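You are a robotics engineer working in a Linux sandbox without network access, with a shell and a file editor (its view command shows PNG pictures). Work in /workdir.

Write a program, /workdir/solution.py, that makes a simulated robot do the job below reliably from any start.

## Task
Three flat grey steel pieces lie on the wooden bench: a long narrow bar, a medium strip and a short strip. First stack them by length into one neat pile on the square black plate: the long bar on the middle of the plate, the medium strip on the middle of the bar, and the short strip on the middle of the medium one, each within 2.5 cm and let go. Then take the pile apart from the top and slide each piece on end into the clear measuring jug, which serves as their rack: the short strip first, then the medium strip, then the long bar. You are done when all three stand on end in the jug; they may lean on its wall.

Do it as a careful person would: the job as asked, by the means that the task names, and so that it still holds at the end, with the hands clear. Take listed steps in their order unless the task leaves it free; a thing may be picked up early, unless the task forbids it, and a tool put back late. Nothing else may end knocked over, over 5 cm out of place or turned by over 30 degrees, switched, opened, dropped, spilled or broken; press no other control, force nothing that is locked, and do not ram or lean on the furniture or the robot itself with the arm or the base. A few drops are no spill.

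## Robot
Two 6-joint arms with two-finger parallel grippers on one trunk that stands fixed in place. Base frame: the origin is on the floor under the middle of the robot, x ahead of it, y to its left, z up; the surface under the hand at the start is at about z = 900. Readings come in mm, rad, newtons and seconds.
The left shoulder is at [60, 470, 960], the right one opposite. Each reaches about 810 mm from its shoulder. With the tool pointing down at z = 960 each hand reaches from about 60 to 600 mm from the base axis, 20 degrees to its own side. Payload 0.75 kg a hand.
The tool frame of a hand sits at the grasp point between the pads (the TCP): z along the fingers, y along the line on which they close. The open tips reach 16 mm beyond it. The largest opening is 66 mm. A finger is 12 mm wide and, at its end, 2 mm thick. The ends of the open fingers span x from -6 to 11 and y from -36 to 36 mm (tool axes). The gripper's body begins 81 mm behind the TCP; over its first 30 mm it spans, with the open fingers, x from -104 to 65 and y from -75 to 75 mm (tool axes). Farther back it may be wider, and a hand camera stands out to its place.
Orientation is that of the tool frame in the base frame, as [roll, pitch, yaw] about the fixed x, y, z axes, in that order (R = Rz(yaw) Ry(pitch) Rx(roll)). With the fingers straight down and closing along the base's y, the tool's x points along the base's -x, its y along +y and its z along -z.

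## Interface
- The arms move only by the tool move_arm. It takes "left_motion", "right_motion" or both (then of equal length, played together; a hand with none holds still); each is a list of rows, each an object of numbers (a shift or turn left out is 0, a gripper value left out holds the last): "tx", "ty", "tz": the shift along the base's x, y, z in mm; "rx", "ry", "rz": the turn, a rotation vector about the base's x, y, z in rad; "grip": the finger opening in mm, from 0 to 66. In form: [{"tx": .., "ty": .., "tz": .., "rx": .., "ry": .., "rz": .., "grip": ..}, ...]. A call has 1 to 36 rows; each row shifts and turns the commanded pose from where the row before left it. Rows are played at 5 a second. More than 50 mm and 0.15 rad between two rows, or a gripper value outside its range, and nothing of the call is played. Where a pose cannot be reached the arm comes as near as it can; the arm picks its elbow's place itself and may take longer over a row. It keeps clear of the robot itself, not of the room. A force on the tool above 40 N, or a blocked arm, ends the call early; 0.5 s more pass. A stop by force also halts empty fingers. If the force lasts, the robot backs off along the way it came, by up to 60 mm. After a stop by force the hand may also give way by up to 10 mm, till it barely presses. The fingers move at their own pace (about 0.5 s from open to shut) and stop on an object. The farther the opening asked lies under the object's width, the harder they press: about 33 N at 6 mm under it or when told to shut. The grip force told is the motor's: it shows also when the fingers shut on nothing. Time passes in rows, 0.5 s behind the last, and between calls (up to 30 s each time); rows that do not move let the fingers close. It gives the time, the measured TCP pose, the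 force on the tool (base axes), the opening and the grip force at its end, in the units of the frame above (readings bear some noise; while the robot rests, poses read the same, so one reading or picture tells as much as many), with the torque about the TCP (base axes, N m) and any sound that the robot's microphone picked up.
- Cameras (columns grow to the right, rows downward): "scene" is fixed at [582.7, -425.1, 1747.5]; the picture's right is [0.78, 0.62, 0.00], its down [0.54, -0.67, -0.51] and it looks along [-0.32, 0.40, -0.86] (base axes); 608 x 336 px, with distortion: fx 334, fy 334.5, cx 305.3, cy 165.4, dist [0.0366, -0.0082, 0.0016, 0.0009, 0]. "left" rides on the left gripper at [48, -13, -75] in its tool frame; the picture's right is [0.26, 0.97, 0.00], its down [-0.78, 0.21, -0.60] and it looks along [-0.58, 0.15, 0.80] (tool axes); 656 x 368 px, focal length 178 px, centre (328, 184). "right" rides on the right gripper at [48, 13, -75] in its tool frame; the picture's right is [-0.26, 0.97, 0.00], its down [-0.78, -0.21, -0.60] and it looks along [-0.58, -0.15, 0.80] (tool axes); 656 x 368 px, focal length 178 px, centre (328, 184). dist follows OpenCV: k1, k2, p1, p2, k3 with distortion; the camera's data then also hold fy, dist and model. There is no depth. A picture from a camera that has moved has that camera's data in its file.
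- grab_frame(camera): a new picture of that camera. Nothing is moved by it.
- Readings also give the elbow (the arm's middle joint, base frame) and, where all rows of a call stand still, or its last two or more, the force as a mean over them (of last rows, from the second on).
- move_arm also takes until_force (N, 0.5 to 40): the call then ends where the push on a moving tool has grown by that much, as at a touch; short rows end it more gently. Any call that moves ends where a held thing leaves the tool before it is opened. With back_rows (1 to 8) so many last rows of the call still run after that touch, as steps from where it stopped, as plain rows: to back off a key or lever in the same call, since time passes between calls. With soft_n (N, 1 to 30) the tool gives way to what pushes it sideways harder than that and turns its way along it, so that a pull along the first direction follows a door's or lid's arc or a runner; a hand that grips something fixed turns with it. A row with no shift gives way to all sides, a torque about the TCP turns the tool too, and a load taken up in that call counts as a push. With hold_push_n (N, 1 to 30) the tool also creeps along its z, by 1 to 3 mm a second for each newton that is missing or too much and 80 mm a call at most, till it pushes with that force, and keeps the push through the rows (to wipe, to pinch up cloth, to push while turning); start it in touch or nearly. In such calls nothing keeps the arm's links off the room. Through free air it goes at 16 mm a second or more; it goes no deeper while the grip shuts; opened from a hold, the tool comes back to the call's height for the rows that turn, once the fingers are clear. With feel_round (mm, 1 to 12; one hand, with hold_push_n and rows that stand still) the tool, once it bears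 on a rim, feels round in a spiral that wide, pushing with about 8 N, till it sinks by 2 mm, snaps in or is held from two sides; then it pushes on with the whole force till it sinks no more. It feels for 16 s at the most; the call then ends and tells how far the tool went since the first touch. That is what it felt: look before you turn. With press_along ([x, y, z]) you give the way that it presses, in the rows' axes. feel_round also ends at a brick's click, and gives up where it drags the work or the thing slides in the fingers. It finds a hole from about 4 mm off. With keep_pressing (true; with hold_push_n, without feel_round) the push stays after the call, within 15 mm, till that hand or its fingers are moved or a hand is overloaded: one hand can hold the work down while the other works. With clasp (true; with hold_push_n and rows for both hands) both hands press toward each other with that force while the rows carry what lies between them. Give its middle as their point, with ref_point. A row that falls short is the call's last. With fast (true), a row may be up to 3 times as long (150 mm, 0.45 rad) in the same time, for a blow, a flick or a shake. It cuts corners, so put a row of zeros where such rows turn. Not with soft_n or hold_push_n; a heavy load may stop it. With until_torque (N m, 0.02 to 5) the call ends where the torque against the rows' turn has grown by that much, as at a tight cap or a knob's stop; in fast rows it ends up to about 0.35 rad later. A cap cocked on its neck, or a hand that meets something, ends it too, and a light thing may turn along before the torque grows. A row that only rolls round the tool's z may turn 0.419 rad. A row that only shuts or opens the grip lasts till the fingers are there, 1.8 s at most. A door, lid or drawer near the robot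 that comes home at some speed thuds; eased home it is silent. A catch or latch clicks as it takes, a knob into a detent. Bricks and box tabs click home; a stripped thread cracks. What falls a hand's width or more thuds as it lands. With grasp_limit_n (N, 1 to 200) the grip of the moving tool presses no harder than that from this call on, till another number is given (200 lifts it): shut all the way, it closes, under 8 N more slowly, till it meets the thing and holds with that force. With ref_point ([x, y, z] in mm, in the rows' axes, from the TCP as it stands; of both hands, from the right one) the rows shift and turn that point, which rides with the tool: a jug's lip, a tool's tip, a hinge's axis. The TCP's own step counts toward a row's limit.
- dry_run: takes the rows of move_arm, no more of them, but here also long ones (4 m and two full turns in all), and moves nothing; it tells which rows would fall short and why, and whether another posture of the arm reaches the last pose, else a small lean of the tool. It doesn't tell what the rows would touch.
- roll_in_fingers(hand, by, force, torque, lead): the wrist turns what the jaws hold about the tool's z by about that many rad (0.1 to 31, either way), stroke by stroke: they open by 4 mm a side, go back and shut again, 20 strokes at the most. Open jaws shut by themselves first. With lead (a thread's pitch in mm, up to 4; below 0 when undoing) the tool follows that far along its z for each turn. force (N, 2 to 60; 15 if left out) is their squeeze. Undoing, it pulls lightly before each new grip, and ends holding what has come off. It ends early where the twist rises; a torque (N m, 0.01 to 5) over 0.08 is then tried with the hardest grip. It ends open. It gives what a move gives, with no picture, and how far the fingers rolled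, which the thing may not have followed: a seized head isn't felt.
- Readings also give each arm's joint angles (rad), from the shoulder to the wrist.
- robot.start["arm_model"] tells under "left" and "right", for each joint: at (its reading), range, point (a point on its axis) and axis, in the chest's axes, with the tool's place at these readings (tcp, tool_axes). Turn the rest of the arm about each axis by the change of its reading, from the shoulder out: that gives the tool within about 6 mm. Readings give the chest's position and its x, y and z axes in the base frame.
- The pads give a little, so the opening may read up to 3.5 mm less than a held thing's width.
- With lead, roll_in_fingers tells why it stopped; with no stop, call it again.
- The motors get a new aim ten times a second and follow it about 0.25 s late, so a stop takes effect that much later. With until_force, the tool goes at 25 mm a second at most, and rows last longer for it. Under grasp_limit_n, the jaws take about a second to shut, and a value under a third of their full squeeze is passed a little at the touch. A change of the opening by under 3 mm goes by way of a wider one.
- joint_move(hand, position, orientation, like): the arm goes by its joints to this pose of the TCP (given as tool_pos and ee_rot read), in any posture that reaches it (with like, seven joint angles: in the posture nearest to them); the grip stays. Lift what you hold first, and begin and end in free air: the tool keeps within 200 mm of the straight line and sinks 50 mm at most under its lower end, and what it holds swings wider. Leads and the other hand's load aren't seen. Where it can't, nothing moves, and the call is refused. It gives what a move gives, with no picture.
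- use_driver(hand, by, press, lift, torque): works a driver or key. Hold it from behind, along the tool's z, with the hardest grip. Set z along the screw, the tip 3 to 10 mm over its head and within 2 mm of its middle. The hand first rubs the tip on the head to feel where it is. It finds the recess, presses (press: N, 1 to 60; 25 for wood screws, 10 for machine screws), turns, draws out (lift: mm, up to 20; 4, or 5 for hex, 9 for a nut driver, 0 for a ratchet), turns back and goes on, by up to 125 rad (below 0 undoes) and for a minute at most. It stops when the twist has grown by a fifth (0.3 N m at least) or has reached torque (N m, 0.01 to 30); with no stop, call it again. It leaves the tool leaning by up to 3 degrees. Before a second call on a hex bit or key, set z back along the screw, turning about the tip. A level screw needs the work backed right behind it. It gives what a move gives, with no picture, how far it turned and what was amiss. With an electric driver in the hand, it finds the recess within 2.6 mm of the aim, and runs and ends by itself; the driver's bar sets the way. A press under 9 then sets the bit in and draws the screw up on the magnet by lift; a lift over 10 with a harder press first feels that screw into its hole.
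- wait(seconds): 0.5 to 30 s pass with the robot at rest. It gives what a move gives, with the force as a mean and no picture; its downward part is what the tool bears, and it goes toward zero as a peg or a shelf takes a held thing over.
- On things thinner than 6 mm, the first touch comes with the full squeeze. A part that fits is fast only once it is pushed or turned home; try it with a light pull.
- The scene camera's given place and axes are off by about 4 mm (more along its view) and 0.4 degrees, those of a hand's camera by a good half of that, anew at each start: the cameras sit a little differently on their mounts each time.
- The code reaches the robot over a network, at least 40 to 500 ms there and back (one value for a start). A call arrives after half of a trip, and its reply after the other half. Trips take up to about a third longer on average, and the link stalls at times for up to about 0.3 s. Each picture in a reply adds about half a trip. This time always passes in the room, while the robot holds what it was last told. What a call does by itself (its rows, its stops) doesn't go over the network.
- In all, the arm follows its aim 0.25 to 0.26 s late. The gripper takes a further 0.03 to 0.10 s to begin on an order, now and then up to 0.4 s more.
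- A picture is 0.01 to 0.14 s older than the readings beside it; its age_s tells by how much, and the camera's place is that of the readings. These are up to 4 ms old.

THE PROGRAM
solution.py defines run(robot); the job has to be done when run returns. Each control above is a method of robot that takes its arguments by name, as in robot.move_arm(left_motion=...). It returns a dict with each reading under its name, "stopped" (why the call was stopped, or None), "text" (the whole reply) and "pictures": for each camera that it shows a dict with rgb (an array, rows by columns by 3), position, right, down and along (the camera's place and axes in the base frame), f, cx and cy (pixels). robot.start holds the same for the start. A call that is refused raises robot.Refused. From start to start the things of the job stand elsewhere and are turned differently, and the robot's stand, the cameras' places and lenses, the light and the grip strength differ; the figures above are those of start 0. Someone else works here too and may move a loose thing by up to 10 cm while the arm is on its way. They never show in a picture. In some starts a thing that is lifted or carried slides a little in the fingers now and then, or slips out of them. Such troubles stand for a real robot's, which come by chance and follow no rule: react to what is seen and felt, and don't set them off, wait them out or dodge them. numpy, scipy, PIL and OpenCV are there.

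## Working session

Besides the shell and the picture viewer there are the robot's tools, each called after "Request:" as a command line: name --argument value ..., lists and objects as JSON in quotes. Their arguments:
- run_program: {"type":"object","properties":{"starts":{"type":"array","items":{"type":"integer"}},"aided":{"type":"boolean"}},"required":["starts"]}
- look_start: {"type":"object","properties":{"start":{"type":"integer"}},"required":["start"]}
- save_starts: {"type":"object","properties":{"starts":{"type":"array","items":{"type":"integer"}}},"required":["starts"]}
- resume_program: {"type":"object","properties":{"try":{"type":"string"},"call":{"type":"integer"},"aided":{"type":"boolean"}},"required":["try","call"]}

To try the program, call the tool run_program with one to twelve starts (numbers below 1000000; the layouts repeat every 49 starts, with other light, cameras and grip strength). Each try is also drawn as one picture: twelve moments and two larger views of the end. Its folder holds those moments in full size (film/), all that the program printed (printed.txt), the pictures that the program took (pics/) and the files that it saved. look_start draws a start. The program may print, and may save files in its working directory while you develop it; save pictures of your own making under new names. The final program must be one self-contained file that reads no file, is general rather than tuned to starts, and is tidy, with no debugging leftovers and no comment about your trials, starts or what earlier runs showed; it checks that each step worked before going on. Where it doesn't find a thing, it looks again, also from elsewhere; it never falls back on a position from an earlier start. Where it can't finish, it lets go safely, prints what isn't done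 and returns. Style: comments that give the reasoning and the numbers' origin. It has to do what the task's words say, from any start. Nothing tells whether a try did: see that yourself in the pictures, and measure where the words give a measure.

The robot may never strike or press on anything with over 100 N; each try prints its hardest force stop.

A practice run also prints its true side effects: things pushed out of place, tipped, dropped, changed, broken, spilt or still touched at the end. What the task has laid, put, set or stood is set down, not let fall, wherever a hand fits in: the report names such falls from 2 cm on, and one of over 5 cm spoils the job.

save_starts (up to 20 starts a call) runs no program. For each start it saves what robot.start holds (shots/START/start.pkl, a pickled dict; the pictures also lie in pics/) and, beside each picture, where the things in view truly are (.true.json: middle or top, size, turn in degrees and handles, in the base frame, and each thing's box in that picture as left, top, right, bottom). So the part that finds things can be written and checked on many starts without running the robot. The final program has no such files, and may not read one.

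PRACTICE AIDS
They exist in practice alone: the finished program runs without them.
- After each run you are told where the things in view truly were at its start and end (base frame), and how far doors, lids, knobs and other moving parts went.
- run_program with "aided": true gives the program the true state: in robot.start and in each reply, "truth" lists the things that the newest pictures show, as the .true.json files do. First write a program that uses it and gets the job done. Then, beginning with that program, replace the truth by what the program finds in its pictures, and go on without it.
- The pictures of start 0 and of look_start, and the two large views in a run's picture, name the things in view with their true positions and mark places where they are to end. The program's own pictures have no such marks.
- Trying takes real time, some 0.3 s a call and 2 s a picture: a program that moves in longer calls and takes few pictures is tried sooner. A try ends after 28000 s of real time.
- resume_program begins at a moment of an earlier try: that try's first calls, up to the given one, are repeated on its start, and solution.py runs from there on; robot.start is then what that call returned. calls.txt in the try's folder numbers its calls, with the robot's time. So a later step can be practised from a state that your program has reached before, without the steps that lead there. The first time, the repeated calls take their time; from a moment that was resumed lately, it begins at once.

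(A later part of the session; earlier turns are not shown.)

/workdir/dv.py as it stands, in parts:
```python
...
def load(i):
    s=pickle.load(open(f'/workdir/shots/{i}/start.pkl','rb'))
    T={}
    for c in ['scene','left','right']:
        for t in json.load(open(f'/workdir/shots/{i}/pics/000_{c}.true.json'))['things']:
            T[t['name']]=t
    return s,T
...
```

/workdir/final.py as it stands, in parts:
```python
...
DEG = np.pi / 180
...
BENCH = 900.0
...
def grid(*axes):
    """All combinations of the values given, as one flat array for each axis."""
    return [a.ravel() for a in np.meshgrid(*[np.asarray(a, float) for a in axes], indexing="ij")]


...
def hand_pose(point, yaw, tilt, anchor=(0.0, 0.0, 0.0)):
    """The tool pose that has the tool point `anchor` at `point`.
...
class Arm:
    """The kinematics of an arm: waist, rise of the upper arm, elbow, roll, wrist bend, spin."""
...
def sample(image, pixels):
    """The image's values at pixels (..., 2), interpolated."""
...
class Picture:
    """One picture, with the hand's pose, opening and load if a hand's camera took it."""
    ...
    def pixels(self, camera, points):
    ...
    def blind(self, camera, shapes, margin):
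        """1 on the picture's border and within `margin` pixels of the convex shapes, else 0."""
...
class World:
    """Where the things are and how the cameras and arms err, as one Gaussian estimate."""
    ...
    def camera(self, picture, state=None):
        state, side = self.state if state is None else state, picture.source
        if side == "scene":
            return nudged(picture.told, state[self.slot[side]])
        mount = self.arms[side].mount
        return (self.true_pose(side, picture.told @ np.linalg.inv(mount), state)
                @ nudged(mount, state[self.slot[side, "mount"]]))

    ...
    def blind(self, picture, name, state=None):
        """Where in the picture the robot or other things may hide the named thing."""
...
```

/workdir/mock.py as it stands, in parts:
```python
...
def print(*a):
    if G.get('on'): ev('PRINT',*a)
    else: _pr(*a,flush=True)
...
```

View /workdir/dev/a.png

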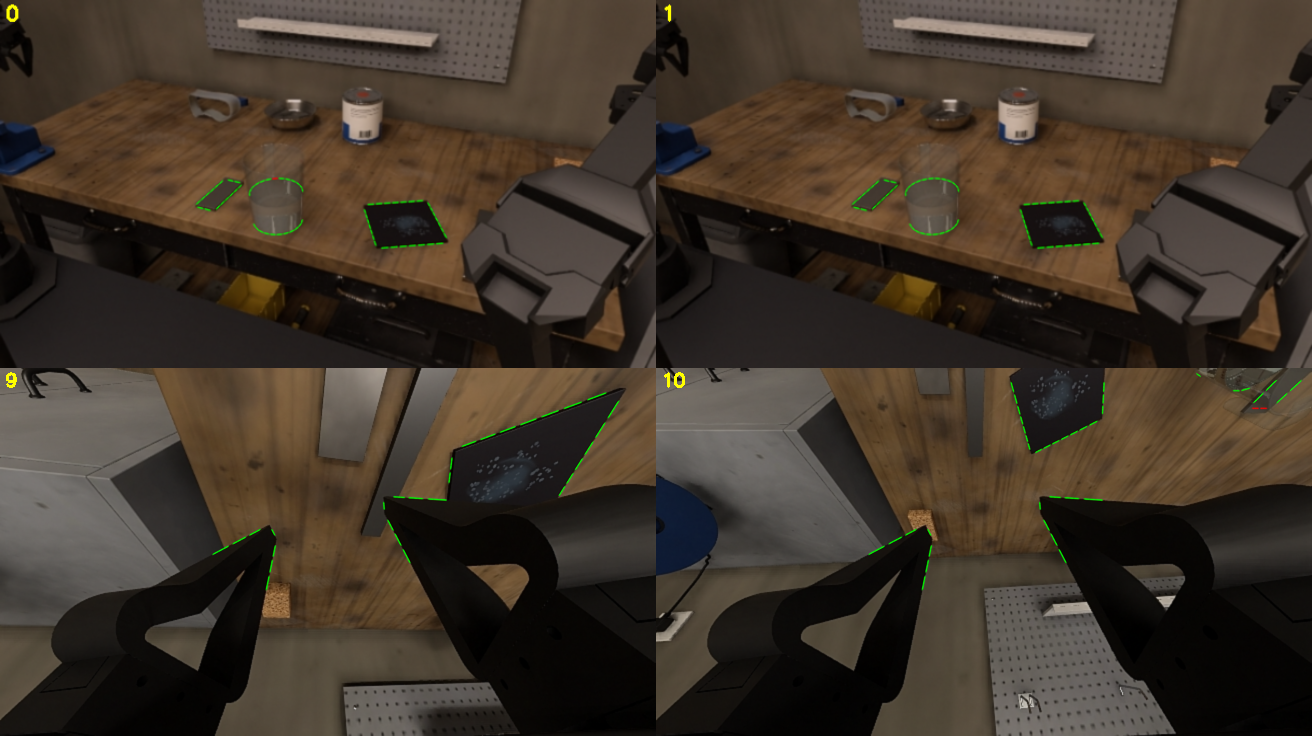

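```bash
cd /workdir; cat src/p3.py
```

```text
# ---------------------------------------------------------------------------------- planning

# Costs are counted so that LIMIT is what cannot be done, and a second handling costs RELAY.
LIMIT, RELAY = 100.0, 40.0
TILTS = np.arange(-20, 46, 5) * DEG
HOVER = 45.0  # how far back along the fingers the hand stops for a last look
# On a pile the fingertips stay this far above a piece below that they could pinch as well.
SPARE = 2.5
# How far from its end a piece is pinched to let it swivel. More is safer against slipping, but the
# fingers then go deeper into the jug, and the weight has less leverage.
INSET = {SHORT: 20.0, MEDIUM: 28.0, BAR: 55.0}
HANG = 15 * DEG  # how far short of the vertical the pads' friction leaves a piece that hangs
# Where a piece's foot and the pinch on it go, from the jug's axis away from the hand. Down the middle
# the fingers have most room, and at this lean each piece settles against the far wall. The foot of
# the next one slides down its face, swivelling in the fingers, so that they come to lean like books.
# A hand that has to tilt far needs the pinch farther on, or its fingers would meet the near rim.
FOOT, PINCHES = -12.0, (8.0, 18.0, 28.0)
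# The gripper's rail, the housing ahead of it, and the camera behind.
HAND_BODY = np.concatenate([block((-25, 25), (-75, 75), (-81, -115), (2, 7, 2)),
                            block((-104, -60), (-25, 25), (-81, -135), (2, 3, 2)),
                            block((42, 65), (-30, 30), (-68, -111), (2, 3, 2))])
CAMERA_EDGE = block((65, 65), (-30, 30), (-68, -68), (1, 3, 1))  # the body's lowest part under a tilt


def over(value, easy, limit):
    """A cost that is 0 up to `easy` and reaches LIMIT at `limit`."""
    return LIMIT * np.maximum((value - easy) / (limit - easy), 0) ** 2


def outside(*beyond):
    """The signed distance to a box, from how far a point lies beyond it in each direction."""
    return np.sqrt(sum(np.maximum(b, 0) ** 2 for b in beyond)) + np.minimum(np.maximum.reduce(beyond), 0)


def finger_points(opening):
    """Points along the fingers' outer edges."""
    z = np.arange(16, -66, -9.0)
    x0, x1, _, y = (np.interp(-z, -FINGER[:, 0], FINGER[:, k]) for k in range(1, 5))
    return np.concatenate([np.stack([x, side * (opening / 2 + y), z], -1) for x in (x0, x1) for side in (-1, 1)])


def backed_off(T, distance):
    return shifted(T, -np.asarray(distance)[..., None] * T[..., :3, 2])


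def pinch(place, height, flip, tilt, offset):
    """The pose that pinches a piece `offset` ahead of its middle with the fingertips at `height`."""
    yaw = place[..., 2] + flip
    T = hand_pose(place * [1, 1, 0] + heading(yaw) * np.asarray(offset)[..., None], yaw, tilt, Held.TIPS)
    return shifted(T, UP * (height - tip_height(T))[..., None])


class Planner:
    """Chooses grips, places and ways by what they cost in reach and in room around the jug."""

    def __init__(self, world):
        self.world = world
        self.random = np.random.default_rng(0)
        self.bare = None  # where the bench is free, in squares of 10 mm

    # -- single poses

    def jug_distance(self, points, hollow=False):
        """How far points are from the jug; with `hollow`, points that belong inside it or over it."""
        world = self.world
        if JUG not in world.lying:  # not found yet: keep above the height of its rim
            return outside(points[..., 2] - JUG_RIM, 200 - points[..., 0])
        x, y, z = np.moveaxis(points - world.frame(JUG)[:3, 3], -1, 0)
        radius = np.hypot(x, y)
        wall = radius - jug_radius(np.minimum(z, JUG_RIM))
        if hollow:  # fingers that come to rest on the rim just end the way down a little early
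            distance = outside(-wall - WALL, z - JUG_RIM)
            return np.maximum(distance, distance / 2)
        distance = outside(wall, z - max(JUG_RIM, world.jug_content))
        aside = np.abs(wrap(BEARINGS[:, None] - BEARINGS[world.handle_bearings()])).min(1)
        index = np.round(np.arctan2(y, x) / BEARINGS[1]).astype(int)
        for half_turns, reach, low, high in ((0, HANDLE_REACH, 930, 1041), (1, SPOUT_REACH, 1025, JUG_RIM)):
            k = (index + half_turns * len(BEARINGS) // 2) % len(BEARINGS)
            out = radius * np.cos(aside)[k]
            distance = np.minimum(distance, outside(np.maximum(out - reach, RIM_RADIUS - out),
                                                    radius * np.sin(aside)[k] - 12, np.maximum(z - high, low - z)))
        return distance

    def room(self, side, T, opening, held=None, hollow=False):
        """The least distance of the hand, its load and the arm from the jug."""
        arm = self.world.arms[side]
        points = finger_points(opening)
        if held:
            points = np.concatenate([points, carry(held.frame, body(held.name, (9, 2, 1)))])
        wrist, elbow = arm.wrist(T)[..., None, :], arm.elbow(arm.joints(T))[..., None, :]
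        links = np.concatenate([wrist + np.linspace(0, 1, 9)[:, None] * (elbow - wrist),
                                wrist + np.array([[35.0], [70.0]]) * T[..., None, :3, 2],
                                elbow + np.array([[0.15], [0.3], [0.45]]) * (arm.shoulder - elbow)], -2)
        return np.minimum.reduce([self.jug_distance(carry(T, points), hollow).min(-1),
                                  self.jug_distance(carry(T, HAND_BODY)).min(-1),
                                  self.jug_distance(links).min(-1) - 38])  # the links' radius

    def strain(self, side, T):
        """The cost of coming near a joint's stop, a straight wrist or a straight elbow.

        With the elbow bent by under 45 degrees, friction alone reads as nearly the 40 N that stop
        a move; and once it is straight, rows no longer bend it again.
        """
        arm = self.world.arms[side]
        _, rise, elbow, roll, bend, spin = np.moveaxis(self.world.joints(side, T), -1, 0) / DEG
        to_wrist = arm.wrist(T) - arm.shoulder
        return (over(rise, 18, 10.5) + over(elbow, 52, 20) + over(elbow, 28, 21) + over(elbow, 135, 155)
                + over(length(to_wrist), arm.upper + arm.fore - 5, arm.upper + arm.fore + 15)
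                + over(length(to_wrist[..., :2]), 150, 80) + over(bend, 28, 12) + over(bend, 114, 125)
                + over(np.abs(roll), 110, 160) + over(np.abs(spin), 120, 168))

    def cost(self, side, T, opening, held=None, hollow=False, room=28.0):
        cost = np.array(self.strain(side, T))
        near = cost < 4 * LIMIT  # the rest is out of the question anyway
        cost[near] += over(self.room(side, T[near], opening, held, hollow), room, -5 if hollow else 2)
        lowest = carry(T[near], CAMERA_EDGE)
        cost[near] += over((lowest[..., 2] - self.world.ground(lowest)).min(-1), 5, -5)
        if held:  # the pads hold 0.09 N m or more, which is the bar's weight 18 mm off them
            cost += over(length((T[..., :3, :3] @ (held.frame[:3, 3] - Held.TIPS))[..., :2]), 14, 40)
        return cost

    def hovering(self, side, T, opening, held=None):
        """The cost of poses that the hand comes to along its fingers."""
        return np.maximum(self.cost(side, T, opening, held), self.cost(side, backed_off(T, HOVER), opening, held))

    # -- grips and places

    def tip_level(self, name):
        """The height that the fingertips go down to beside a piece."""
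        under = self.world.lying[name][0]
        return under if under < BENCH + 0.5 else under + SPARE

    def finger_room(self, name, T):
        """How much free space lies beside a piece where the fingers come down, on either side."""
        along, side, gap = grid([-14, 0, 12], [1, -1], np.arange(1, 25))
        yaw = yaw_and_tilt(T)[0]
        points = carry(pose(turn(2, yaw), carry(T, Held.TIPS[None])[..., 0, :]),
                       np.stack([along, side * (SIZE[name][1] / 2 + gap), 0 * gap], -1))
        free = self.world.ground(points, [name]) < self.tip_level(name) + 0.5
        return np.cumprod(free.reshape(yaw.shape + (3, 2, 24)).all(-3), -1).sum(-1)

    def flush(self, name, T):
        """Whether fingers that reach below a piece could also pinch another one under it."""
        edges = block((-8, 8), (-SIZE[name][1] / 2, SIZE[name][1] / 2), (0, 0))
        edges = carry(pose(turn(2, yaw_and_tilt(T)[0]), carry(T, Held.TIPS[None])[0]), edges)
        return (self.world.ground(edges, [name, PLATE], margin=5) > BENCH).any()

    def grips(self, side, name, places, height, offset):
        """The poses and costs of pinching a piece at `places`: by place, by side and by tilt."""
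        T = pinch(np.asarray(places)[..., None, None, :], height, np.array([[0], [np.pi]]), TILTS, offset)
        cost = self.hovering(side, T, min(SIZE[name][1] + 16, OPEN))
        if offset:  # it is to be stood up from there
            share, tilt = grid([0.9, 0.3, -0.4], np.array([10, 35, 60]) * DEG)
            tops = self.arc(T[..., :1, :, :], SIZE[name][0] - INSET[name], share, tilt, np.ones(1))[..., 0, :, :]
            cost = np.maximum(cost, (self.cost(side, tops, SIZE[name][1]) + 8 * (0.9 - share)).min(-1, keepdims=True))
        # Nearly upright fingers hold best, and the camera sees most.
        return T, cost + ((TILTS - 10 * DEG) / (8 * DEG)) ** 2

    def picks(self, side, name, offset):
        """Like grips, for a piece as it lies among its neighbours."""
        T, cost = self.grips(side, name, self.world.place(name), self.tip_level(name), offset)
        return T, cost + over(self.finger_room(name, T).min(-1), 17, 5)

    def end_offset(self, name):
        return INSET[name] - SIZE[name][0] / 2

    def crowding(self, name, places, but=()):
        """The cost of laying a piece at `places` for how near it comes to other things."""
        points = carry(pose(turn(2, places[..., 2]), places * [1, 1, 0] + UP * (BENCH + 35)), body(name, (12, 3, 1)))
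        cost = over(self.jug_distance(points).min(-1), 25, 3)
        for other in self.world.flat_things([name, *but]):
            cost = cost + over(self.world.gap(other, points).min(-1), 26, 5)
        return cost

    def pile_height(self, name):
        """The height of a piece's underside in the finished pile."""
        return BENCH + SIZE[PLATE][2] + sum(SIZE[n][2] for n in PIECES[:PIECES.index(name)])

    def map_bench(self, picture):
        """Note where the bench is free but for the job's flat things, by a scene picture."""
        points = np.stack(np.meshgrid(np.arange(80) * 10, np.arange(-60, 61) * 10, BENCH, indexing="ij"), -1)[:, :, 0]
        pixels = picture.pixels(self.world.camera(picture), points)
        wood = (picture.grey(sample(picture.rgb, pixels)) < 0.5) & (sample(picture.blind(None, [], 0), pixels) < 0.2)
        self.bare = wood | (self.world.ground(points, margin=14) > BENCH)

    def bare_share(self, points):
        """The share of the points (..., k, 3) that lie on free bench."""
        x, y = np.round(points[..., 0] / 10).astype(int), np.round(points[..., 1] / 10).astype(int) + 60
        return self.bare[np.clip(x, 0, 79), np.clip(y, 0, 120)].mean(-1)

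    def footprint(self, name, places, grown):
        return carry(pose(turn(2, places[..., 2]), places * [1, 1, 0]), body(name, (9, 3, 1), grown))

    def free_spots(self, name, near):
        """Places on bare wood, amid the things, where a piece can lie; the nearest first."""
        spots = np.stack(grid(np.arange(320, 621, 30), np.arange(-400, 441, 30), np.arange(0, 180, 30) * DEG), -1)
        spots = spots[(self.crowding(name, spots) < 1) & (self.bare_share(self.footprint(name, spots, 12.0)) > 0.93)]
        if not len(spots):
            raise Stuck(f"there is no room to lay the {name} down")
        return spots[np.argsort(length(spots[:, :2] - near[:2]))[:700]]

    def laying(self, side, held, spots):
        """How a piece in the hand is laid on the spots, either way round.

        Returns the poses that hold it flat there, those that stand it on its foot first, and the costs.
        """
        spots = spots[:, None] + np.array([[0], [np.pi]]) * UP
        if not held.hangs:
            flat = pinch(spots, BENCH, 0.0, held.swing + np.pi / 2, -held.ahead)
            return flat, None, self.hovering(side, flat, OPEN, held)
        flat = pinch(spots[..., None, :], BENCH, 0.0, TILTS, -held.ahead)
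        cost = self.hovering(side, flat, OPEN) + np.abs(TILTS - 15 * DEG) * 10
        flat = np.take_along_axis(flat, cost.argmin(-1)[..., None, None, None], -3)[..., 0, :, :]
        feet = spots * [1, 1, 0] + heading(spots[..., 2]) * SIZE[held.name][0] / 2 + UP * (BENCH + 2)
        upright = hand_pose(feet, spots[..., 2], held.swing + HANG, held.foot)
        return flat, upright, cost.min(-1) + self.cost(side, shifted(upright, 30 * UP), SIZE[held.name][1], held)

    def drags(self, name):
        """Ways to drag a piece: the points pressed on, their shifts, and the places reached."""
        place = self.world.place(name)
        # Pressed off its middle, a piece goes straight only along its length.
        kinds = [(0, eighth) for eighth in range(8)] + [(end, eighth) for end in (-0.3, 0.3) for eighth in (0, 4)]
        offset, eighth, distance = np.array([(*kind, distance) for kind in kinds for distance in (40, 80, 120)]).T
        shifts = heading(place[2] + eighth * np.pi / 4) * distance[:, None]
        return place * [1, 1, 0] + heading(place[2]) * SIZE[name][0] * offset[:, None], shifts, place + shifts

    def dragging(self, side, name):
        """The first poses and the costs of the drags, with shut fingers: by drag, by yaw and by tilt."""
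        world, place = self.world, self.world.place(name)
        points, shifts, ends = self.drags(name)
        yaws = world.arms[side].bearing(place) + np.arange(-3, 4)[:, None] * 30 * DEG
        tops = np.array([world.height_at(name, point) for point in points])
        T = pinch(points[:, None, None], tops[:, None, None], yaws, TILTS[1::3], 0.0)
        cost = np.maximum.reduce([self.hovering(side, shifted(T, part * shifts[:, None, None]), 0.0)
                                  for part in (0, 0.5, 1)]) + ((TILTS[1::3] - 10 * DEG) / (10 * DEG)) ** 2
        # On its way the piece must not come nearer to anything that it does not pass over.
        under = [other for other in world.flat_things([name]) if name in world.lying_on(other)]
        crowding = self.crowding(name, place + np.linspace(0, 1, 6)[:, None, None] * shifts, under)
        free = (crowding.max(0) < max(crowding[0, 0] + 10, 50)) & (self.bare_share(self.footprint(name, ends, 0.0)) > 0.8)
        beside = [other for other in under if other != PLATE]
        left_on = sum(np.mean(world.gap(other, self.footprint(name, ends, 12.0)) < 0, -1) for other in beside)
        return T, cost + np.where(free, crowding[-1] + 2 * LIMIT * left_on + length(shifts) / 10, np.inf)[:, None, None]

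    def relay(self, name, onward):
        """The best first move of a piece toward a place from which it can go on at the cost `onward`.

        It is carried by its middle, or hanging by its end, or dragged. Returns the cost in all, the arm,
        the kind of move, its detail, and the free spots with the cost of going on from each.
        """
        place, end = self.world.place(name), self.end_offset(name)
        spots = self.free_spots(name, place)
        count, places = len(spots), np.concatenate([spots, self.drags(name)[2]])
        swings = np.array([10, 30]) * DEG
        middles, ends, hanging = {}, {}, {}
        for side in self.world.arms:
            middles[side] = self.grips(side, name, places, BENCH, 0.0)[1].min(-2)
            ends[side] = self.grips(side, name, places, BENCH, end)[1].min((-2, -1))
            hanging[side] = np.array([self.laying(side, Held(name, s, -end, 0.0), spots)[2].min(-1) for s in swings])
        # A place may also serve as the start of further moves. A piece held by its middle keeps the
        # hand's tilt; one held by its end does not, but standing it up is as much trouble again.
        ahead = onward(places) + np.zeros(len(places))
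        for side in 2 * list(self.world.arms):
            by_tilt = (middles[side] + ahead[:, None])[:count].min(0)
            ahead = np.minimum.reduce([ahead, RELAY + (middles[side] + by_tilt).min(-1),
                                       2 * RELAY + ends[side] + (hanging[side] + ahead[:count]).min()])
        ahead, dragged = ahead[:count] + np.abs(wrap(spots[:, 2] - place[2], np.pi)) * 2, ahead[count:]
        choices, far = [], length((spots - place)[:, :2]) / 40
        for side in self.world.arms:
            by_tilt = (middles[side][:count] + (ahead + far)[:, None]).min(0)
            by_swing = (hanging[side] + ahead + far).min(-1)
            by_drag = self.dragging(side, name)[1].min((-2, -1)) + dragged
            choices += [((self.picks(side, name, 0.0)[1] + by_tilt).min(), side, "middle", by_tilt),
                        (self.picks(side, name, end)[1].min() + RELAY + by_swing.min(), side, "end", swings[by_swing.argmin()]),
                        (by_drag.min() + RELAY, side, "drag", by_drag.argmin())]
        return *min(choices, key=lambda choice: choice[0]), spots, ahead

    def piling(self, side, name, place):
        """The cost of putting a piece on the pile, by the tilt of the hand."""
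        return self.grips(side, name, place, self.pile_height(name), 0.0)[1].min(-2)

    def pile_yaw(self):
        """The pile's direction that makes building it and taking it apart cheapest."""
        world = self.world
        places = np.stack(grid(*world.place(PLATE)[:2, None], np.arange(0, 180, 6) * DEG), -1)
        total = self.crowding(BAR, places, [PLATE])
        racking = {side: self.rack_yaw(side)[0] for side in world.arms}
        for name in PIECES:
            height = self.pile_height(name)
            pick = {side: self.picks(side, name, 0.0)[1].min(-2) for side in world.arms}
            put = {side: self.piling(side, name, places) for side in world.arms}
            any_put = np.minimum.reduce([cost.min(-1) for cost in put.values()])
            relayed = RELAY + min(min(cost.min() for cost in pick.values()), LIMIT) + any_put
            total += np.minimum.reduce([(pick[side] + put[side]).min(-1) for side in world.arms] + [relayed])
            for side in world.arms:
                end = self.grips(side, name, places, height + SPARE, self.end_offset(name))[1].min((-2, -1))
                racking[side] = racking[side] + np.minimum(end, RELAY + any_put)
        return places[np.argmin(total + np.minimum.reduce(list(racking.values()))), 2]

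    # -- standing a piece up and into the jug

    @staticmethod
    def arc(grip, reach, share, tilt, part=np.arange(1, 13) / 12):
        """Poses that raise a pinched end until the piece hangs, while the hand tilts to `tilt`.

        With `share` 1 the hand swings about the far end, `reach` away; with less, that end
        slides along. The last sixth of the way lifts it off.
        """
        yaw, first = yaw_and_tilt(grip[..., None, :, :])
        angle = np.minimum(part * 1.2, 1) * 65 * DEG
        height = reach * np.sin(angle) + np.maximum(part * 6 - 5, 0) * (reach * (1 - np.sin(65 * DEG)) + 22)
        ahead = np.asarray(share)[..., None] * reach * (1 - np.cos(angle))
        points = carry(grip, Held.TIPS[None]) + heading(yaw) * ahead[..., None] + UP * height[:, None]
        return hand_pose(points, yaw, first + (np.asarray(tilt)[..., None] - first) * part, Held.TIPS)

    def lift(self, side, name, grip, swing):
        """The best arc from a grip, which comes as near to the swing wanted as there is room for."""
        tilts = np.r_[np.linspace(yaw_and_tilt(grip)[1], swing + HANG, 4), np.array([10, 35, 60]) * DEG]
        share, tilt = grid([0.9, 0.6, 0.3, 0, -0.4], tilts)
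        arcs = self.arc(grip, SIZE[name][0] - INSET[name], share, tilt)
        cost = (self.cost(side, arcs, SIZE[name][1]).mean(-1) + 8 * (0.9 - share)
                + np.maximum(6 * (swing + HANG - tilt), 60 * (tilt - swing - HANG)))
        return arcs[np.argmin(cost)]

    def retilt(self, side, T, held, tilt):
        """A pose near T, as high or higher, in which the hand can take on this tilt with its load."""
        *shift, turned = grid([-220, -130, -60, 0, 60], [-120, -60, 0, 60, 120], [0, 40, 90], np.arange(-3, 4) * 20 * DEG)
        tips, shift = carry(T, Held.TIPS[None]), np.stack(shift, -1)
        poses = hand_pose(tips + shift @ turn(2, self.world.arms[side].bearing(tips[0])).T,
                          yaw_and_tilt(T)[0] + turned, tilt, Held.TIPS)
        cost = self.cost(side, poses, SIZE[held.name][1], held, room=40) + self.astray(poses, held)
        return poses[np.argmin(cost + length(shift) / 10 + np.abs(turned) * 10)]

    def in_jug(self, held, yaw, height, entry_lean, pinched, foot=FOOT):
        """Poses that have a hanging piece's foot at these heights on its way into the jug."""
        lean = (pinched - foot) / (SIZE[held.name][0] - INSET[held.name])
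        part = np.clip((np.asarray(height) - JUG_FLOOR) / (JUG_RIM + 25 - JUG_FLOOR), 0, 1)
        points = self.world.frame(JUG)[:3, 3] + heading(yaw) * foot + UP * np.asarray(height)[..., None]
        return hand_pose(points, yaw, held.swing - lean - (entry_lean - lean) * part, held.foot)

    def slide_in(self, side, held, yaw):
        """The cost of sliding a hanging piece into the jug, the lean at which it enters, and where its pinch goes.

        Far from the shoulder the hand cannot get high enough over the jug, so the foot goes first.
        """
        entries, pinches = grid(np.arange(0, -41, -10) * DEG, PINCHES)
        T = self.in_jug(held, np.asarray(yaw)[..., None, None], np.linspace(JUG_FLOOR, JUG_RIM + 30, 5),
                        entries[:, None], pinches[:, None])
        cost = self.cost(side, T, SIZE[held.name][1] + 6, held, hollow=True, room=12).max(-1)
        cost += (pinches - PINCHES[0]) / 4 - entries * 25
        return cost.min(-1), entries[np.argmin(cost, -1)], pinches[np.argmin(cost, -1)]

    def best_swing(self, side, name, yaw):
        """The swing at which a piece goes into the jug best, and the cost of that."""
        swings = np.arange(20, 70, 7) * DEG
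        cost = np.array([self.slide_in(side, Held(name, s, -self.end_offset(name), 0.0), yaw)[0] + s * 20 for s in swings])
        return cost.min(0), swings[np.argmin(cost, 0)]

    def rack_yaw(self, side):
        """The cost of racking all three with this arm, and the hand's heading for it."""
        yaws = self.world.arms[side].bearing(self.world.place(JUG)) + np.arange(-4, 5) * 12 * DEG
        cost = sum(self.best_swing(side, name, yaws)[0] for name in PIECES) + np.abs(np.arange(-4, 5))
        return cost.min(), yaws[np.argmin(cost)]

    # -- viewpoints and ways

    def floor_room(self, T, held):
        """How high the fingertips and their load are over the flat things."""
        points = FINGERTIP[2:4] if not held else np.concatenate([FINGERTIP[2:4], carry(held.frame, body(held.name, (3, 2, 1)))])
        points = carry(T, points)
        return (points[..., 2] - self.world.ground(points, margin=45)).min(-1)

    @staticmethod
    def astray(T, held):
        """The cost of leaving the bench's middle, for the robot's mast or for the clutter at the back."""
        if not held:
            return over(length(T[..., :2, 3]), 240, 130)
        points = carry(T @ held.frame, body(held.name, (3, 1, 1)))
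        return over(points[..., 1, 0], 320, 120) + over(points[..., 0].max(-1), 660, 860)

    def viewpoint(self, side, point, held, opening, avoid=()):
        """A pose from which the hand's camera sees `point`, unlike the views in `avoid`."""
        arm = self.world.arms[side]
        # The fingers hide the picture's lower half, and a load its middle.
        distance, aside, turned, tilt = grid([230, 280, 340, 420], np.array([-35, 35] if held else [-30, 0, 30]) * DEG,
                                             np.arange(-2, 3) * 22 * DEG, np.arange(-10, 51, 10) * DEG)
        sight = np.stack([-0.17 * np.cos(aside), np.sin(aside), np.cos(aside)], -1)
        T = hand_pose(point, arm.bearing(point) + turned, tilt, arm.mount[:3, 3] + sight * distance[:, None])
        cost = (self.cost(side, T, opening, held, room=60) + over(self.floor_room(T, held), 50, 15) + self.astray(T, held)
                + distance / 40 + np.abs(aside) * 4 + np.abs(turned) * 4 + (tilt / (20 * DEG)) ** 2)
        for other in avoid:
            cost += 40 * np.exp(-(length(T[:, :3, 3] - other[:3, 3]) / 150) ** 2)
        best = np.argmin(cost)
        return T[best] if cost[best] < LIMIT else None

    def route(self, side, start, goal, held, opening):
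        """A smooth way from one pose to another, as closely spaced poses.

        It is a Bezier curve in radius, bearing and height about the shoulder, and in the hand's
        yaw and tilt. Its three inner points are found by trying ever smaller random changes.
        """
        arm = self.world.arms[side]

        def polar(T):
            yaw, tilt = yaw_and_tilt(T)
            bearing = arm.bearing(T[:3, 3])
            return np.array([length((T[:3, 3] - arm.shoulder)[:2]), bearing, T[2, 3], wrap(yaw - bearing), tilt])

        ends = np.array([polar(start), polar(goal)])

        def curve(inner, count):
            t = np.linspace(0, 1, count)[:, None]
            weights = np.array([1, 4, 6, 4, 1]) * t ** np.arange(5) * (1 - t) ** np.arange(4, -1, -1)
            radius, bearing, z, spin, tilt = np.moveaxis(weights[:, 1:4] @ inner + weights[:, ::4] @ ends, -1, 0)
            points = arm.shoulder * [1, 1, 0] + heading(bearing) * radius[..., None] + UP * z[..., None]
            return hand_pose(points, bearing + spin, tilt)

        def trouble(T):
            return (self.cost(side, T, opening, held, room=60) + over(self.floor_room(T, held), 32, 2)
                    + self.astray(T, held))

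        def price(inner):
            T = curve(inner, 24)
            steps, cost = strides(T), trouble(T)
            along = 1 + np.minimum(cost[..., 1:] + cost[..., :-1], 5000) / 12
            if held:  # and low, in case it slips
                along = along + np.maximum(T[..., 1:, 2, 3] - max(ends[:, 2]), 0) / 200
            return (steps * along).sum(-1) + cost.max(-1)

        straight = ends[0] + np.array([[0.25], [0.5], [0.75]]) * (ends[1] - ends[0])
        best = straight
        if trouble(curve(straight, 24)).max() > 3 and apart(start, goal) > 30:
            size = np.array([90, 0.12, 90, 0.25, 0.25])
            higher, nearer, tilted = grid([0, 60, 150, 250, 380], [0, -100, -220, 120], [0, 0.35])
            tried = straight + np.stack([nearer, 0 * higher, higher, 0 * higher, tilted], -1)[:, None]
            for scale in (1, 0.8, 0.6, 0.45, 0.3, 0.2, 0.12):
                elite = tried[np.argsort(price(tried))[:4]]
                tried = np.concatenate([elite, np.repeat(elite, 20, 0) + scale * size * self.random.normal(size=(80, 3, 5))
                                        * (self.random.random((80, 3, 5)) < 0.5)])
            best = tried[np.argmin(price(tried))]
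        way = curve(best, 401)
        cost = trouble(way[::5])
        if cost.max() > 1.3 * max(cost[0], cost[-1], LIMIT):
            raise Stuck(f"the {side} arm has no free way")
        return way
```

```bash
cd /workdir; cat t1.py; cat dv.py; cat mock.py
```

```text
exec(open('src/p1.py').read());exec(open('src/p2.py').read())
import pickle,time,sys
from dv import load,mont
np.set_printoptions(precision=1,suppress=True,linewidth=200)
TN={BAR:'sawn flat bar',MEDIUM:'long butt strip',SHORT:'short butt strip',PLATE:'scaly cover plate',JUG:'water jug'}
def tplace(T,n):
    t=T[TN[n]];c=np.array(t['centre'],float);a=np.radians(t['yaw'])
    if n==JUG:c=c-14.5*heading(a)
    return np.array([c[0],c[1],a])
def show(w,pic,s=1):
    im=cv2.resize(pic.rgb[:,:,::-1].clip(0,255).astype(np.uint8),None,fx=s,fy=s,interpolation=cv2.INTER_CUBIC)
    for n in list(w.lying)+([None] if pic.source!='scene' else []):
        o=w.outline(pic,n) if n else w.fingertips(pic);px,nr=w.view(pic,o,w.state);off,st,sh=pic.snap(px,nr,2,o.contrast,w.blind(pic,n) if n else pic.blind(None,[],0))
        for p,a,b in zip(px,st,sh):
            if b: cv2.polylines(im,[np.round(((p+.5)*s-.5)*16).astype(np.int32)],False,(0,255,0) if a>.45 else (0,0,255),1,cv2.LINE_AA,4)
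    return im
def errs(w,T): return ' '.join(f"{n[:3]}{(lambda d:np.r_[d[:2],wrap(d[2],np.pi/(2 if n==PLATE else 1))/DEG*(n!=JUG)])(w.place(n)-tplace(T,n))}" for n in w.lying)
if __name__=='__main__':
  ims=[]
  for i in (0,4,13,27):
    s,_=load(i);L=pickle.load(open(f'runs/008_start{i}/log.pkl','rb'));w=World({h:Arm(h,s) for h in('left','right')})
    for n in (PLATE,JUG)+PIECES: w.put(n,tplace(L[0]['T'],n)+[3,-3,.02])
    for k,l in enumerate(L):
        t0=time.time();w.readings={h:a.reading(l['state']) for h,a in w.arms.items()}
        pic=Picture(l['cam'],l['pic'],l['state'].get(l['cam']+'_gripper_width',66));w.prepare(pic);c0=w.camera(pic);f=w.refine(pic,w.align(pic));c1=w.camera(pic)
        if k%4==0 or k<2: print(i,l['cam'][0],'d',(c1-c0)[:3,3],'%.1f'%(length((c1-c0)[:3,:3].ravel())/1.41/DEG),{(n or 'f')[:3]:round(float(v),1) for n,v in f.items()},errs(w,l['T']),'%.1fs'%(time.time()-t0))
        if k in(0,1,14) and i!=4: ims.append(show(w,pic))
  cv2.imwrite('dev/a.png',mont([cv2.resize(m,(656,368)) for m in ims],3))
import json,pickle,numpy as np,cv2
from mont import mont
def load(i):
    s=pickle.load(open(f'/workdir/shots/{i}/start.pkl','rb'))
    T={}
    for c in ['scene','left','right']:
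        for t in json.load(open(f'/workdir/shots/{i}/pics/000_{c}.true.json'))['things']:
            T[t['name']]=t
    return s,T
def proj(p,P):
    P=np.asarray(P,float)-np.asarray(p['position'])
    x=P@np.asarray(p['right']);y=P@np.asarray(p['down']);z=P@np.asarray(p['along'])
    z=np.maximum(z,1)
    x=x/z;y=y/z
    if 'dist' in p:
        k1,k2,p1,p2,k3=p['dist'];r2=x*x+y*y;g=1+k1*r2+k2*r2*r2+k3*r2**3
        x,y=x*g+2*p1*x*y+p2*(r2+2*x*x),y*g+p1*(r2+2*y*y)+2*p2*x*y
    return np.stack([p['cx']+p['f']*x,p['cy']+p.get('fy',p['f'])*y],-1)
def rect(t,z=None):
    a=np.radians(t['yaw']);u=np.array([np.cos(a),np.sin(a),0]);v=np.array([-np.sin(a),np.cos(a),0])
    c=np.array(t['centre'],float);c[2]=t['foot_top_z'][1] if z is None else z
    L,W=t['size'][:2]
    return np.array([c+u*L/2*i+v*W/2*j for i,j in [(1,1),(1,-1),(-1,-1),(-1,1)]])
def circ(c,r,z,n=60):
    a=np.linspace(0,2*np.pi,n);return np.stack([c[0]+r*np.cos(a),c[1]+r*np.sin(a),z+0*a],-1)
def draw(im,p,P,col,s=1,closed=True):
    cv2.polylines(im,[np.round(((proj(p,P)+.5)*s-.5)*16).clip(-1e6,1e6).astype(np.int32)],closed,col,1,cv2.LINE_AA,4)
PIECES=['sawn flat bar','long butt strip','short butt strip','scaly cover plate']
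def overlay(p,T,s=1):
    im=cv2.resize(p['rgb'][:,:,::-1],None,fx=s,fy=s,interpolation=cv2.INTER_CUBIC)
    for n in PIECES:
        if n in T: draw(im,p,rect(T[n]),(0,255,0),s)
    j=T['water jug'];draw(im,p,circ(j['centre'],60,1045),(0,255,255),s);draw(im,p,circ(j['centre'],50,900),(0,255,255),s)
    return im
"""Logic test with a kinematic stand-in: python mock.py first last seed [-q] [-n: no troubles] [-v]"""
import sys,time,traceback,copy
exec(open('final.py').read())
from dv import load
np.set_printoptions(precision=1,suppress=True,linewidth=200)
TN={BAR:'sawn flat bar',MEDIUM:'long butt strip',SHORT:'short butt strip',PLATE:'scaly cover plate',JUG:'water jug'}
def tplace(T,n):
    t=T[TN[n]];c=np.array(t['centre'],float);a=np.radians(t['yaw'])
    if n==JUG:c=c-14.5*heading(a)
    return np.array([c[0],c[1],a])
G={}
def ev(*a):
    G['ev'].append(' '.join(str(x) for x in a))
    if '-v' in sys.argv: print('   ',*a)
class R:
    Refused=RuntimeError
    def __init__(s,start): s.start=start
    def grab_frame(s,camera): return s.start
def sync(w):
    t=G['t'];w.lying={}
    for n in t.lying: w.put(n,t.place(n),1.)
    w.handle_votes=-20.*(np.abs(wrap(BEARINGS-t.place(JUG)[2]))>6*DEG)
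def study(w,pic,wanted):
    sync(w);return {n for n in wanted if n in G['t'].lying}
World.study=study
World.gauge=lambda w,pic,held,sw:held
Hand.picture=lambda s:type('P',(),{})()
Hand.slack=lambda s,a:(np.full(6,1e-9),np.zeros(6))
def free(t,n,pl):
    p=Planner(t);pts=carry(pose(turn(2,pl[2]),pl*[1,1,0]+UP*935),body(n,(12,3,1))) if n!=JUG else pl*[1,1,0]+ring(62,935)
    if pts[:,0].min()<290 or pts[:,0].max()>(700 if n!=JUG else 680) or np.abs(pts[:,1]).max()>520: return False
    if n!=JUG and p.jug_distance(pts).min()<5: return False
    return all(t.gap(o,pts).min()>4 for o in t.flat_things([n]))
def disturb():
    t,rng=G['t'],G['rng']
    for _ in range(50):
        n=rng.choice([n for n in t.lying if n==JUG or (t.lying[n][0]==BENCH and not t.lying_on(n))])
        pl=t.place(n)+np.r_[heading(rng.uniform(0,7))[:2]*rng.uniform(40,100),rng.uniform(-.4,.4)]
        if free(t,n,pl): t.put(n,pl,1.);ev('MOVED',n,pl);return
def call(s,rows,driven=0.,**o):
    w,t,rng=s.world,G['t'],G['rng'];G['calls']+=1
    if 'grip' in rows[0]:
        g=rows[0]['grip'];s.width=g
        if g==0:
            if not s.held:
                tips=carry(s.pose,Held.TIPS[None])[0]
                n=[n for n in t.flat_things([PLATE]) if t.gap(n,tips)<0][-1];del t.lying[n];s.width=SIZE[n][1]
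            else: s.width=SIZE[s.held.name][1]
        return None
    T=w.readings[s.side];p=Planner(t)
    for r in rows:
        T=nudged(T,np.array([r.get(k,0) for k in('tx','ty','tz','rx','ry','rz')]))
        ins=length((carry(T,Held.TIPS[None])[0]-t.frame(JUG)[:3,3])[:2])<50;room=p.room(s.side,T,s.width,s.held,ins)
        wh=lambda:'/'.join([f.name for f in traceback.extract_stack() if f.filename=='<string>'][3:-2])
        if room<G['room']: G['room']=float(room);G['rw']=wh()+' z%.0f w%.0f t%.0f'%(T[2,3],s.width,yaw_and_tilt(T)[1]/DEG)
        if G['calls']>12 and p.strain(s.side,T)>G['strain']: G['strain']=float(p.strain(s.side,T));G['sw']=wh()
    w.readings[s.side]=T;s.aim=s.angles
    if s.held and len(rows)>2 and rng.random()<G['slip'] and p.floor_room(T,None)>10:
        n=s.held.name;c=(T@s.held.frame)[:3,3];s.held=None;w.lose(n,c);s.width=0
        if length((c-t.place(JUG))[:2])<45: ev('SLIP into jug',n)
        else:
            for k in range(200):
                pl=np.r_[c[:2]+rng.normal(size=2)*(20+k/3),rng.uniform(0,3.2)]
                if free(t,n,pl) or (k<3 and t.gap(PLATE,pl)<-20): break
            t.put(n,pl,1.);ev('SLIP',n,pl)
        raise Stuck(f"the {n} has slipped out of the fingers")
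Hand.call=call
def lower(s,way,probe,beyond,push=3.5):
    s.advance([way(10.)]);s.advance([way(0.)]);return 0.
Hand.lower=lower
_tr=Hand.travel
def travel(s,goal):
    if G['moves'] and G['rng'].random()<.06 and apart(s.pose,goal)>100: G['moves']-=1;disturb()
    _tr(s,goal)
Hand.travel=travel
World.feel=lambda *a:None
_lg=Job.let_go
def let_go(s,h):
    f=h.pose@h.held.frame;G['t'].put(h.held.name,[f[0,3],f[1,3],np.arctan2(f[1,0],f[0,0])],1.);_lg(s,h)
Job.let_go=let_go
_sh=Job.drag
def drag(s,side,n,which):
    ev('drag',side,n,which)
    def p2(m,pl): G['t'].moved_to(m,pl);World.moved_to(s.world,m,pl)
    s.world.moved_to=p2
    try:_sh(s,side,n,which)
    finally: del s.world.moved_to
Job.drag=drag
_pk=Job.pick
def pick(s,side,n,off,onward=0.):
    ev('pick',side[0],n[:3],'end' if off else 'mid',s.world.place(n)*[1,1,1/DEG],'%.0f'%s.planner.picks(side,n,off)[1].min());G['picks']+=1;_pk(s,side,n,off,onward)
Job.pick=pick
_pr=print
def print(*a):
    if G.get('on'): ev('PRINT',*a)
    else: _pr(*a,flush=True)
def ev(*a): G['ev'].append(' '.join(str(x) for x in a))
if __name__=='__main__':
  a,b,seed=map(int,sys.argv[1:4]);step=2 if '-2' in sys.argv else 1
  for i in range(a,b+1,step):
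    s,T=load(i);t=World({h:Arm(h,s) for h in('left','right')})
    for n in (PLATE,JUG)+PIECES: t.put(n,tplace(T,n),1.)
    t.handle_votes=-20.*(np.abs(wrap(BEARINGS-t.place(JUG)[2]))>6*DEG)
    q='-n' not in sys.argv;G.update(t=t,rng=np.random.default_rng(seed*100+i),ev=[],calls=0,room=99.,strain=0.,picks=0,slip=.02*q,moves=2*q,on=True);t0=time.time()
    try: run(R(s))
    except Exception: ev(traceback.format_exc())
    G['on']=False;ok=any('Done' in e for e in G['ev'])
    other=[e for e in G['ev'] if 'PRINT' in e and not any(k in e for k in('Done','slipped','has moved from'))]
    if not ok or other or G['room']<3 or G['strain']>100 or G['picks']>10 or '-v' in sys.argv: print(i,'ok' if ok else 'FAIL','picks',G['picks'],'calls',G['calls'],'room %.0f %s strain %.0f %s'%(G['room'],G['rw']*(G['room']<3),G['strain'],G['sw']*(G['strain']>100)),'%.0fs'%(time.time()-t0),'drag'*any('drag' in e for e in G['ev']),*[o[20:] for o in other[:2]])
    if not ok or '-v' in sys.argv:
        for e in G['ev'][-(60 if '-v' in sys.argv else 14):]: print('     ',e[-600:])
```

```bash
cd /workdir; export OMP_NUM_THREADS=1; cat > t18.py <<'E'
exec(open('t1.py').read().split("if __name__")[0]);exec(open('src/p3.py').read())
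x,y=grid(np.arange(290,621,15),np.arange(-470,471,15));P=np.stack([x,y,0*x+BENCH],-1)
homes=[(300,560,1180,0,20),(200,700,1150,60,10),(100,760,1150,90,10),(250,650,1250,45,30),(400,620,1150,20,20),(220,560,1100,30,0)]
for i in list(range(0,98,1)):
    s,T=load(i);w=World({h:Arm(h,s) for h in('left','right')});pic=Picture('scene',s['pictures']['scene']);cam=w.camera(pic);px=pic.pixels(cam,P);o=[]
    for h in homes:
        w.readings={sd:hand_pose(np.array([h[0],h[1]*g,h[2]]),h[3]*g*DEG,h[4]*DEG) for sd,g in(('left',1),('right',-1))}
        o.append((sample(w.blind(pic,None),px)>.2).mean()*100)
    if i<49 or o[0]>3: print(i,cam[:3,3].round(),w.arms['right'].shoulder.round(),'out %.0f'%((sample(pic.blind(None,[],0),px)>.2).mean()*100),np.round(o))
E
python t18.py
```

```text
0 [ 583. -425. 1748.] [  60. -470.  960.] out 5 [5. 5. 5. 5. 5. 5.]
1 [ 676. -608. 1934.] [  60. -470.  960.] out 20 [20. 20. 20. 20. 20. 20.]
2 [ 775. -353. 1674.] [  60. -470.  960.] out 12 [12. 12. 12. 12. 12. 12.]
3 [ 474.  912. 2034.] [  60. -470.  960.] out 0 [3. 0. 0. 0. 7. 0.]
4 [ 687.  617. 1781.] [  60. -470.  960.] out 0 [0. 0. 0. 0. 0. 0.]
5 [ 730.  584. 2034.] [  60. -470.  960.] out 3 [3. 3. 3. 3. 3. 3.]
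6 [ 599.  527. 1658.] [  60. -470.  960.] out 6 [6. 6. 6. 6. 6. 6.]
7 [ 689.  424. 1713.] [  60. -470.  960.] out 6 [6. 6. 6. 6. 6. 6.]
8 [ 730. -379. 1759.] [  60. -470.  960.] out 15 [15. 15. 15. 15. 15. 15.]
9 [ 551.  576. 1620.] [  60. -470.  960.] out 11 [11. 11. 11. 11. 11. 11.]
10 [ 730.  582. 1738.] [  60. -470.  960.] out 0 [0. 0. 0. 0. 0. 0.]
11 [ 684.  369. 1746.] [  60. -470.  960.] out 15 [15. 15. 15. 15. 15. 15.]
12 [ 394.  627. 1568.] [  60. -470.  960.] out 21 [21. 21. 21. 21. 21. 21.]
13 [ 827.  230. 1725.] [  60. -470.  960.] out 6 [6. 6. 6. 6. 6. 6.]
14 [ 529. -507. 1842.] [  60. -470.  960.] out 2 [2. 2. 2. 2. 2. 2.]
15 [ 713.  534. 1633.] [  60. -470.  960.] out 7 [7. 7. 7. 7. 7. 7.]
16 [ 725.  376. 1772.] [  60. -470.  960.] out 9 [9. 9. 9. 9. 9. 9.]
17 [ 562.  638. 1681.] [  60. -470.  960.] out 2 [2. 2. 2. 2. 2. 2.]
18 [ 437.  710. 1554.] [  60. -470.  960.] out 10 [11. 10. 10. 10. 13. 10.]
19 [ 390. -537. 1630.] [  60. -470.  960.] out 19 [19. 19. 19. 19. 19. 19.]
20 [ 663.  712. 1459.] [  60. -470.  960.] out 4 [4. 4. 4. 4. 4. 4.]
21 [ 764. -373. 1740.] [  60. -470.  960.] out 3 [3. 3. 3. 3. 3. 3.]
22 [ 727.  426. 1826.] [  60. -470.  960.] out 1 [1. 1. 1. 1. 1. 1.]
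23 [ 591.  446. 1894.] [  60. -470.  960.] out 0 [0. 0. 0. 0. 0. 0.]
24 [ 712.  495. 1704.] [  60. -470.  960.] out 1 [1. 1. 1. 1. 1. 1.]
25 [ 552.  767. 2047.] [  60. -470.  960.] out 0 [0. 0. 0. 0. 2. 0.]
26 [ 466.  563. 1664.] [  60. -470.  960.] out 13 [13. 13. 13. 13. 13. 13.]
27 [ 541.  742. 1572.] [  60. -470.  960.] out 1 [1. 1. 1. 1. 4. 1.]
28 [ 474.  959. 1764.] [  60. -470.  960.] out 2 [ 4.  2.  2.  2. 17.  2.]
29 [ 739.  621. 1711.] [  60. -470.  960.] out 0 [0. 0. 0. 0. 0. 0.]
30 [ 613.  473. 1906.] [  60. -470.  960.] out 0 [0. 0. 0. 0. 0. 0.]
31 [ 556.  650. 1640.] [  60. -470.  960.] out 3 [3. 3. 3. 3. 4. 3.]
32 [ 695.  827. 1769.] [  60. -470.  960.] out 11 [11. 11. 11. 11. 11. 11.]
33 [ 640.  647. 1522.] [  60. -470.  960.] out 7 [7. 7. 7. 7. 7. 7.]
34 [ 271.  478. 1837.] [  60. -470.  960.] out 2 [2. 2. 2. 2. 2. 2.]
35 [ 788.  674. 1515.] [  60. -470.  960.] out 1 [1. 1. 1. 1. 1. 1.]
36 [ 758. -436. 1790.] [  60. -470.  960.] out 0 [0. 0. 0. 0. 0. 0.]
37 [ 501.  451. 1773.] [  60. -470.  960.] out 13 [13. 13. 13. 13. 13. 13.]
38 [-356. -379. 1490.] [  60. -470.  960.] out 0 [ 8.  9.  6. 12.  1. 11.]
39 [ 594.  500. 1799.] [  60. -470.  960.] out 1 [1. 1. 1. 1. 1. 1.]
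40 [ 760.  712. 1905.] [  60. -470.  960.] out 8 [8. 8. 8. 8. 8. 8.]
41 [ 486.  439. 1810.] [  60. -470.  960.] out 11 [11. 11. 11. 11. 11. 11.]
42 [ 759.  522. 1706.] [  60. -470.  960.] out 1 [1. 1. 1. 1. 1. 1.]
43 [ 528.  603. 1719.] [  60. -470.  960.] out 0 [0. 0. 0. 0. 0. 0.]
44 [ 718.  451. 1907.] [  60. -470.  960.] out 0 [0. 0. 0. 0. 0. 0.]
45 [ 469.  910. 1901.] [  60. -470.  960.] out 1 [ 3.  1.  1.  1. 10.  1.]
46 [-136.  433. 1747.] [  60. -470.  960.] out 0 [0. 0. 0. 1. 0. 0.]
47 [ 206.  413. 1883.] [  60. -470.  960.] out 0 [0. 0. 0. 0. 0. 0.]
48 [ 544.  451. 1797.] [  60. -470.  960.] out 13 [13. 13. 13. 13. 13. 13.]
49 [ 611.  551. 1617.] [  60. -470.  960.] out 11 [11. 11. 11. 11. 11. 11.]
50 [ 752. -775. 2043.] [  60. -470.  960.] out 8 [8. 8. 8. 8. 8. 8.]
51 [ 716.  630. 1530.] [  60. -470.  960.] out 7 [7. 7. 7. 7. 7. 7.]
54 [ 623. -483. 1666.] [  60. -470.  960.] out 10 [10. 10. 10. 10. 10. 10.]
55 [ 559.  493. 1701.] [  60. -470.  960.] out 6 [6. 6. 6. 6. 6. 6.]
56 [ 574.  438. 1759.] [  60. -470.  960.] out 5 [5. 5. 5. 5. 5. 5.]
58 [ 630.  370. 1814.] [  60. -470.  960.] out 5 [5. 5. 5. 5. 5. 5.]
60 [ 526.  917. 1818.] [  60. -470.  960.] out 6 [ 6.  6.  6.  6. 13.  6.]
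61 [ 388. -807. 1874.] [  60. -470.  960.] out 0 [5. 0. 0. 0. 7. 0.]
62 [ 489.  500. 1698.] [  60. -470.  960.] out 10 [10. 10. 10. 10. 10. 10.]
63 [ 463.  534. 1651.] [  60. -470.  960.] out 15 [15. 15. 15. 15. 15. 15.]
64 [  387. -1120.  2103.] [  60. -470.  960.] out 0 [ 6.  0.  0.  0. 17.  1.]
65 [ 693.  612. 1625.] [  60. -470.  960.] out 6 [6. 6. 6. 6. 6. 6.]
67 [ 658.  407. 1777.] [  60. -470.  960.] out 13 [13. 13. 13. 13. 13. 13.]
68 [ 376. -498. 1672.] [  60. -470.  960.] out 19 [19. 19. 19. 19. 19. 19.]
71 [ 631. -561. 1678.] [  60. -470.  960.] out 10 [10. 10. 10. 10. 10. 10.]
72 [ 394.  847. 2037.] [  60. -470.  960.] out 0 [4. 0. 0. 0. 6. 0.]
73 [ 757. -399. 1698.] [  60. -470.  960.] out 15 [15. 15. 15. 15. 15. 15.]
75 [ 634.  538. 1605.] [  60. -470.  960.] out 9 [9. 9. 9. 9. 9. 9.]
76 [ 725. -552. 1993.] [  60. -470.  960.] out 17 [17. 17. 17. 17. 17. 17.]
77 [ 628.  403. 1744.] [  60. -470.  960.] out 4 [4. 4. 4. 4. 4. 4.]
81 [ 539.  316. 1862.] [  60. -470.  960.] out 15 [15. 15. 15. 15. 15. 15.]
82 [ 499.  731. 1492.] [  60. -470.  960.] out 9 [ 9.  9.  9.  9. 14.  9.]
83 [ 708.  516. 1744.] [  60. -470.  960.] out 4 [4. 4. 4. 4. 4. 4.]
85 [ 210.  556. 1662.] [  60. -470.  960.] out 16 [16. 16. 16. 16. 16. 16.]
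86 [ 726.  557. 1602.] [  60. -470.  960.] out 13 [13. 13. 13. 13. 13. 13.]
89 [ 757.  261. 1748.] [  60. -470.  960.] out 12 [12. 12. 12. 12. 12. 12.]
92 [ 422. -576. 1823.] [  60. -470.  960.] out 25 [25. 25. 25. 25. 25. 25.]
94 [ 536.  449. 1884.] [  60. -470.  960.] out 3 [3. 3. 3. 3. 3. 3.]
97 [ 513.  332. 1898.] [  60. -470.  960.] out 10 [10. 10. 10. 10. 10. 10.]
```

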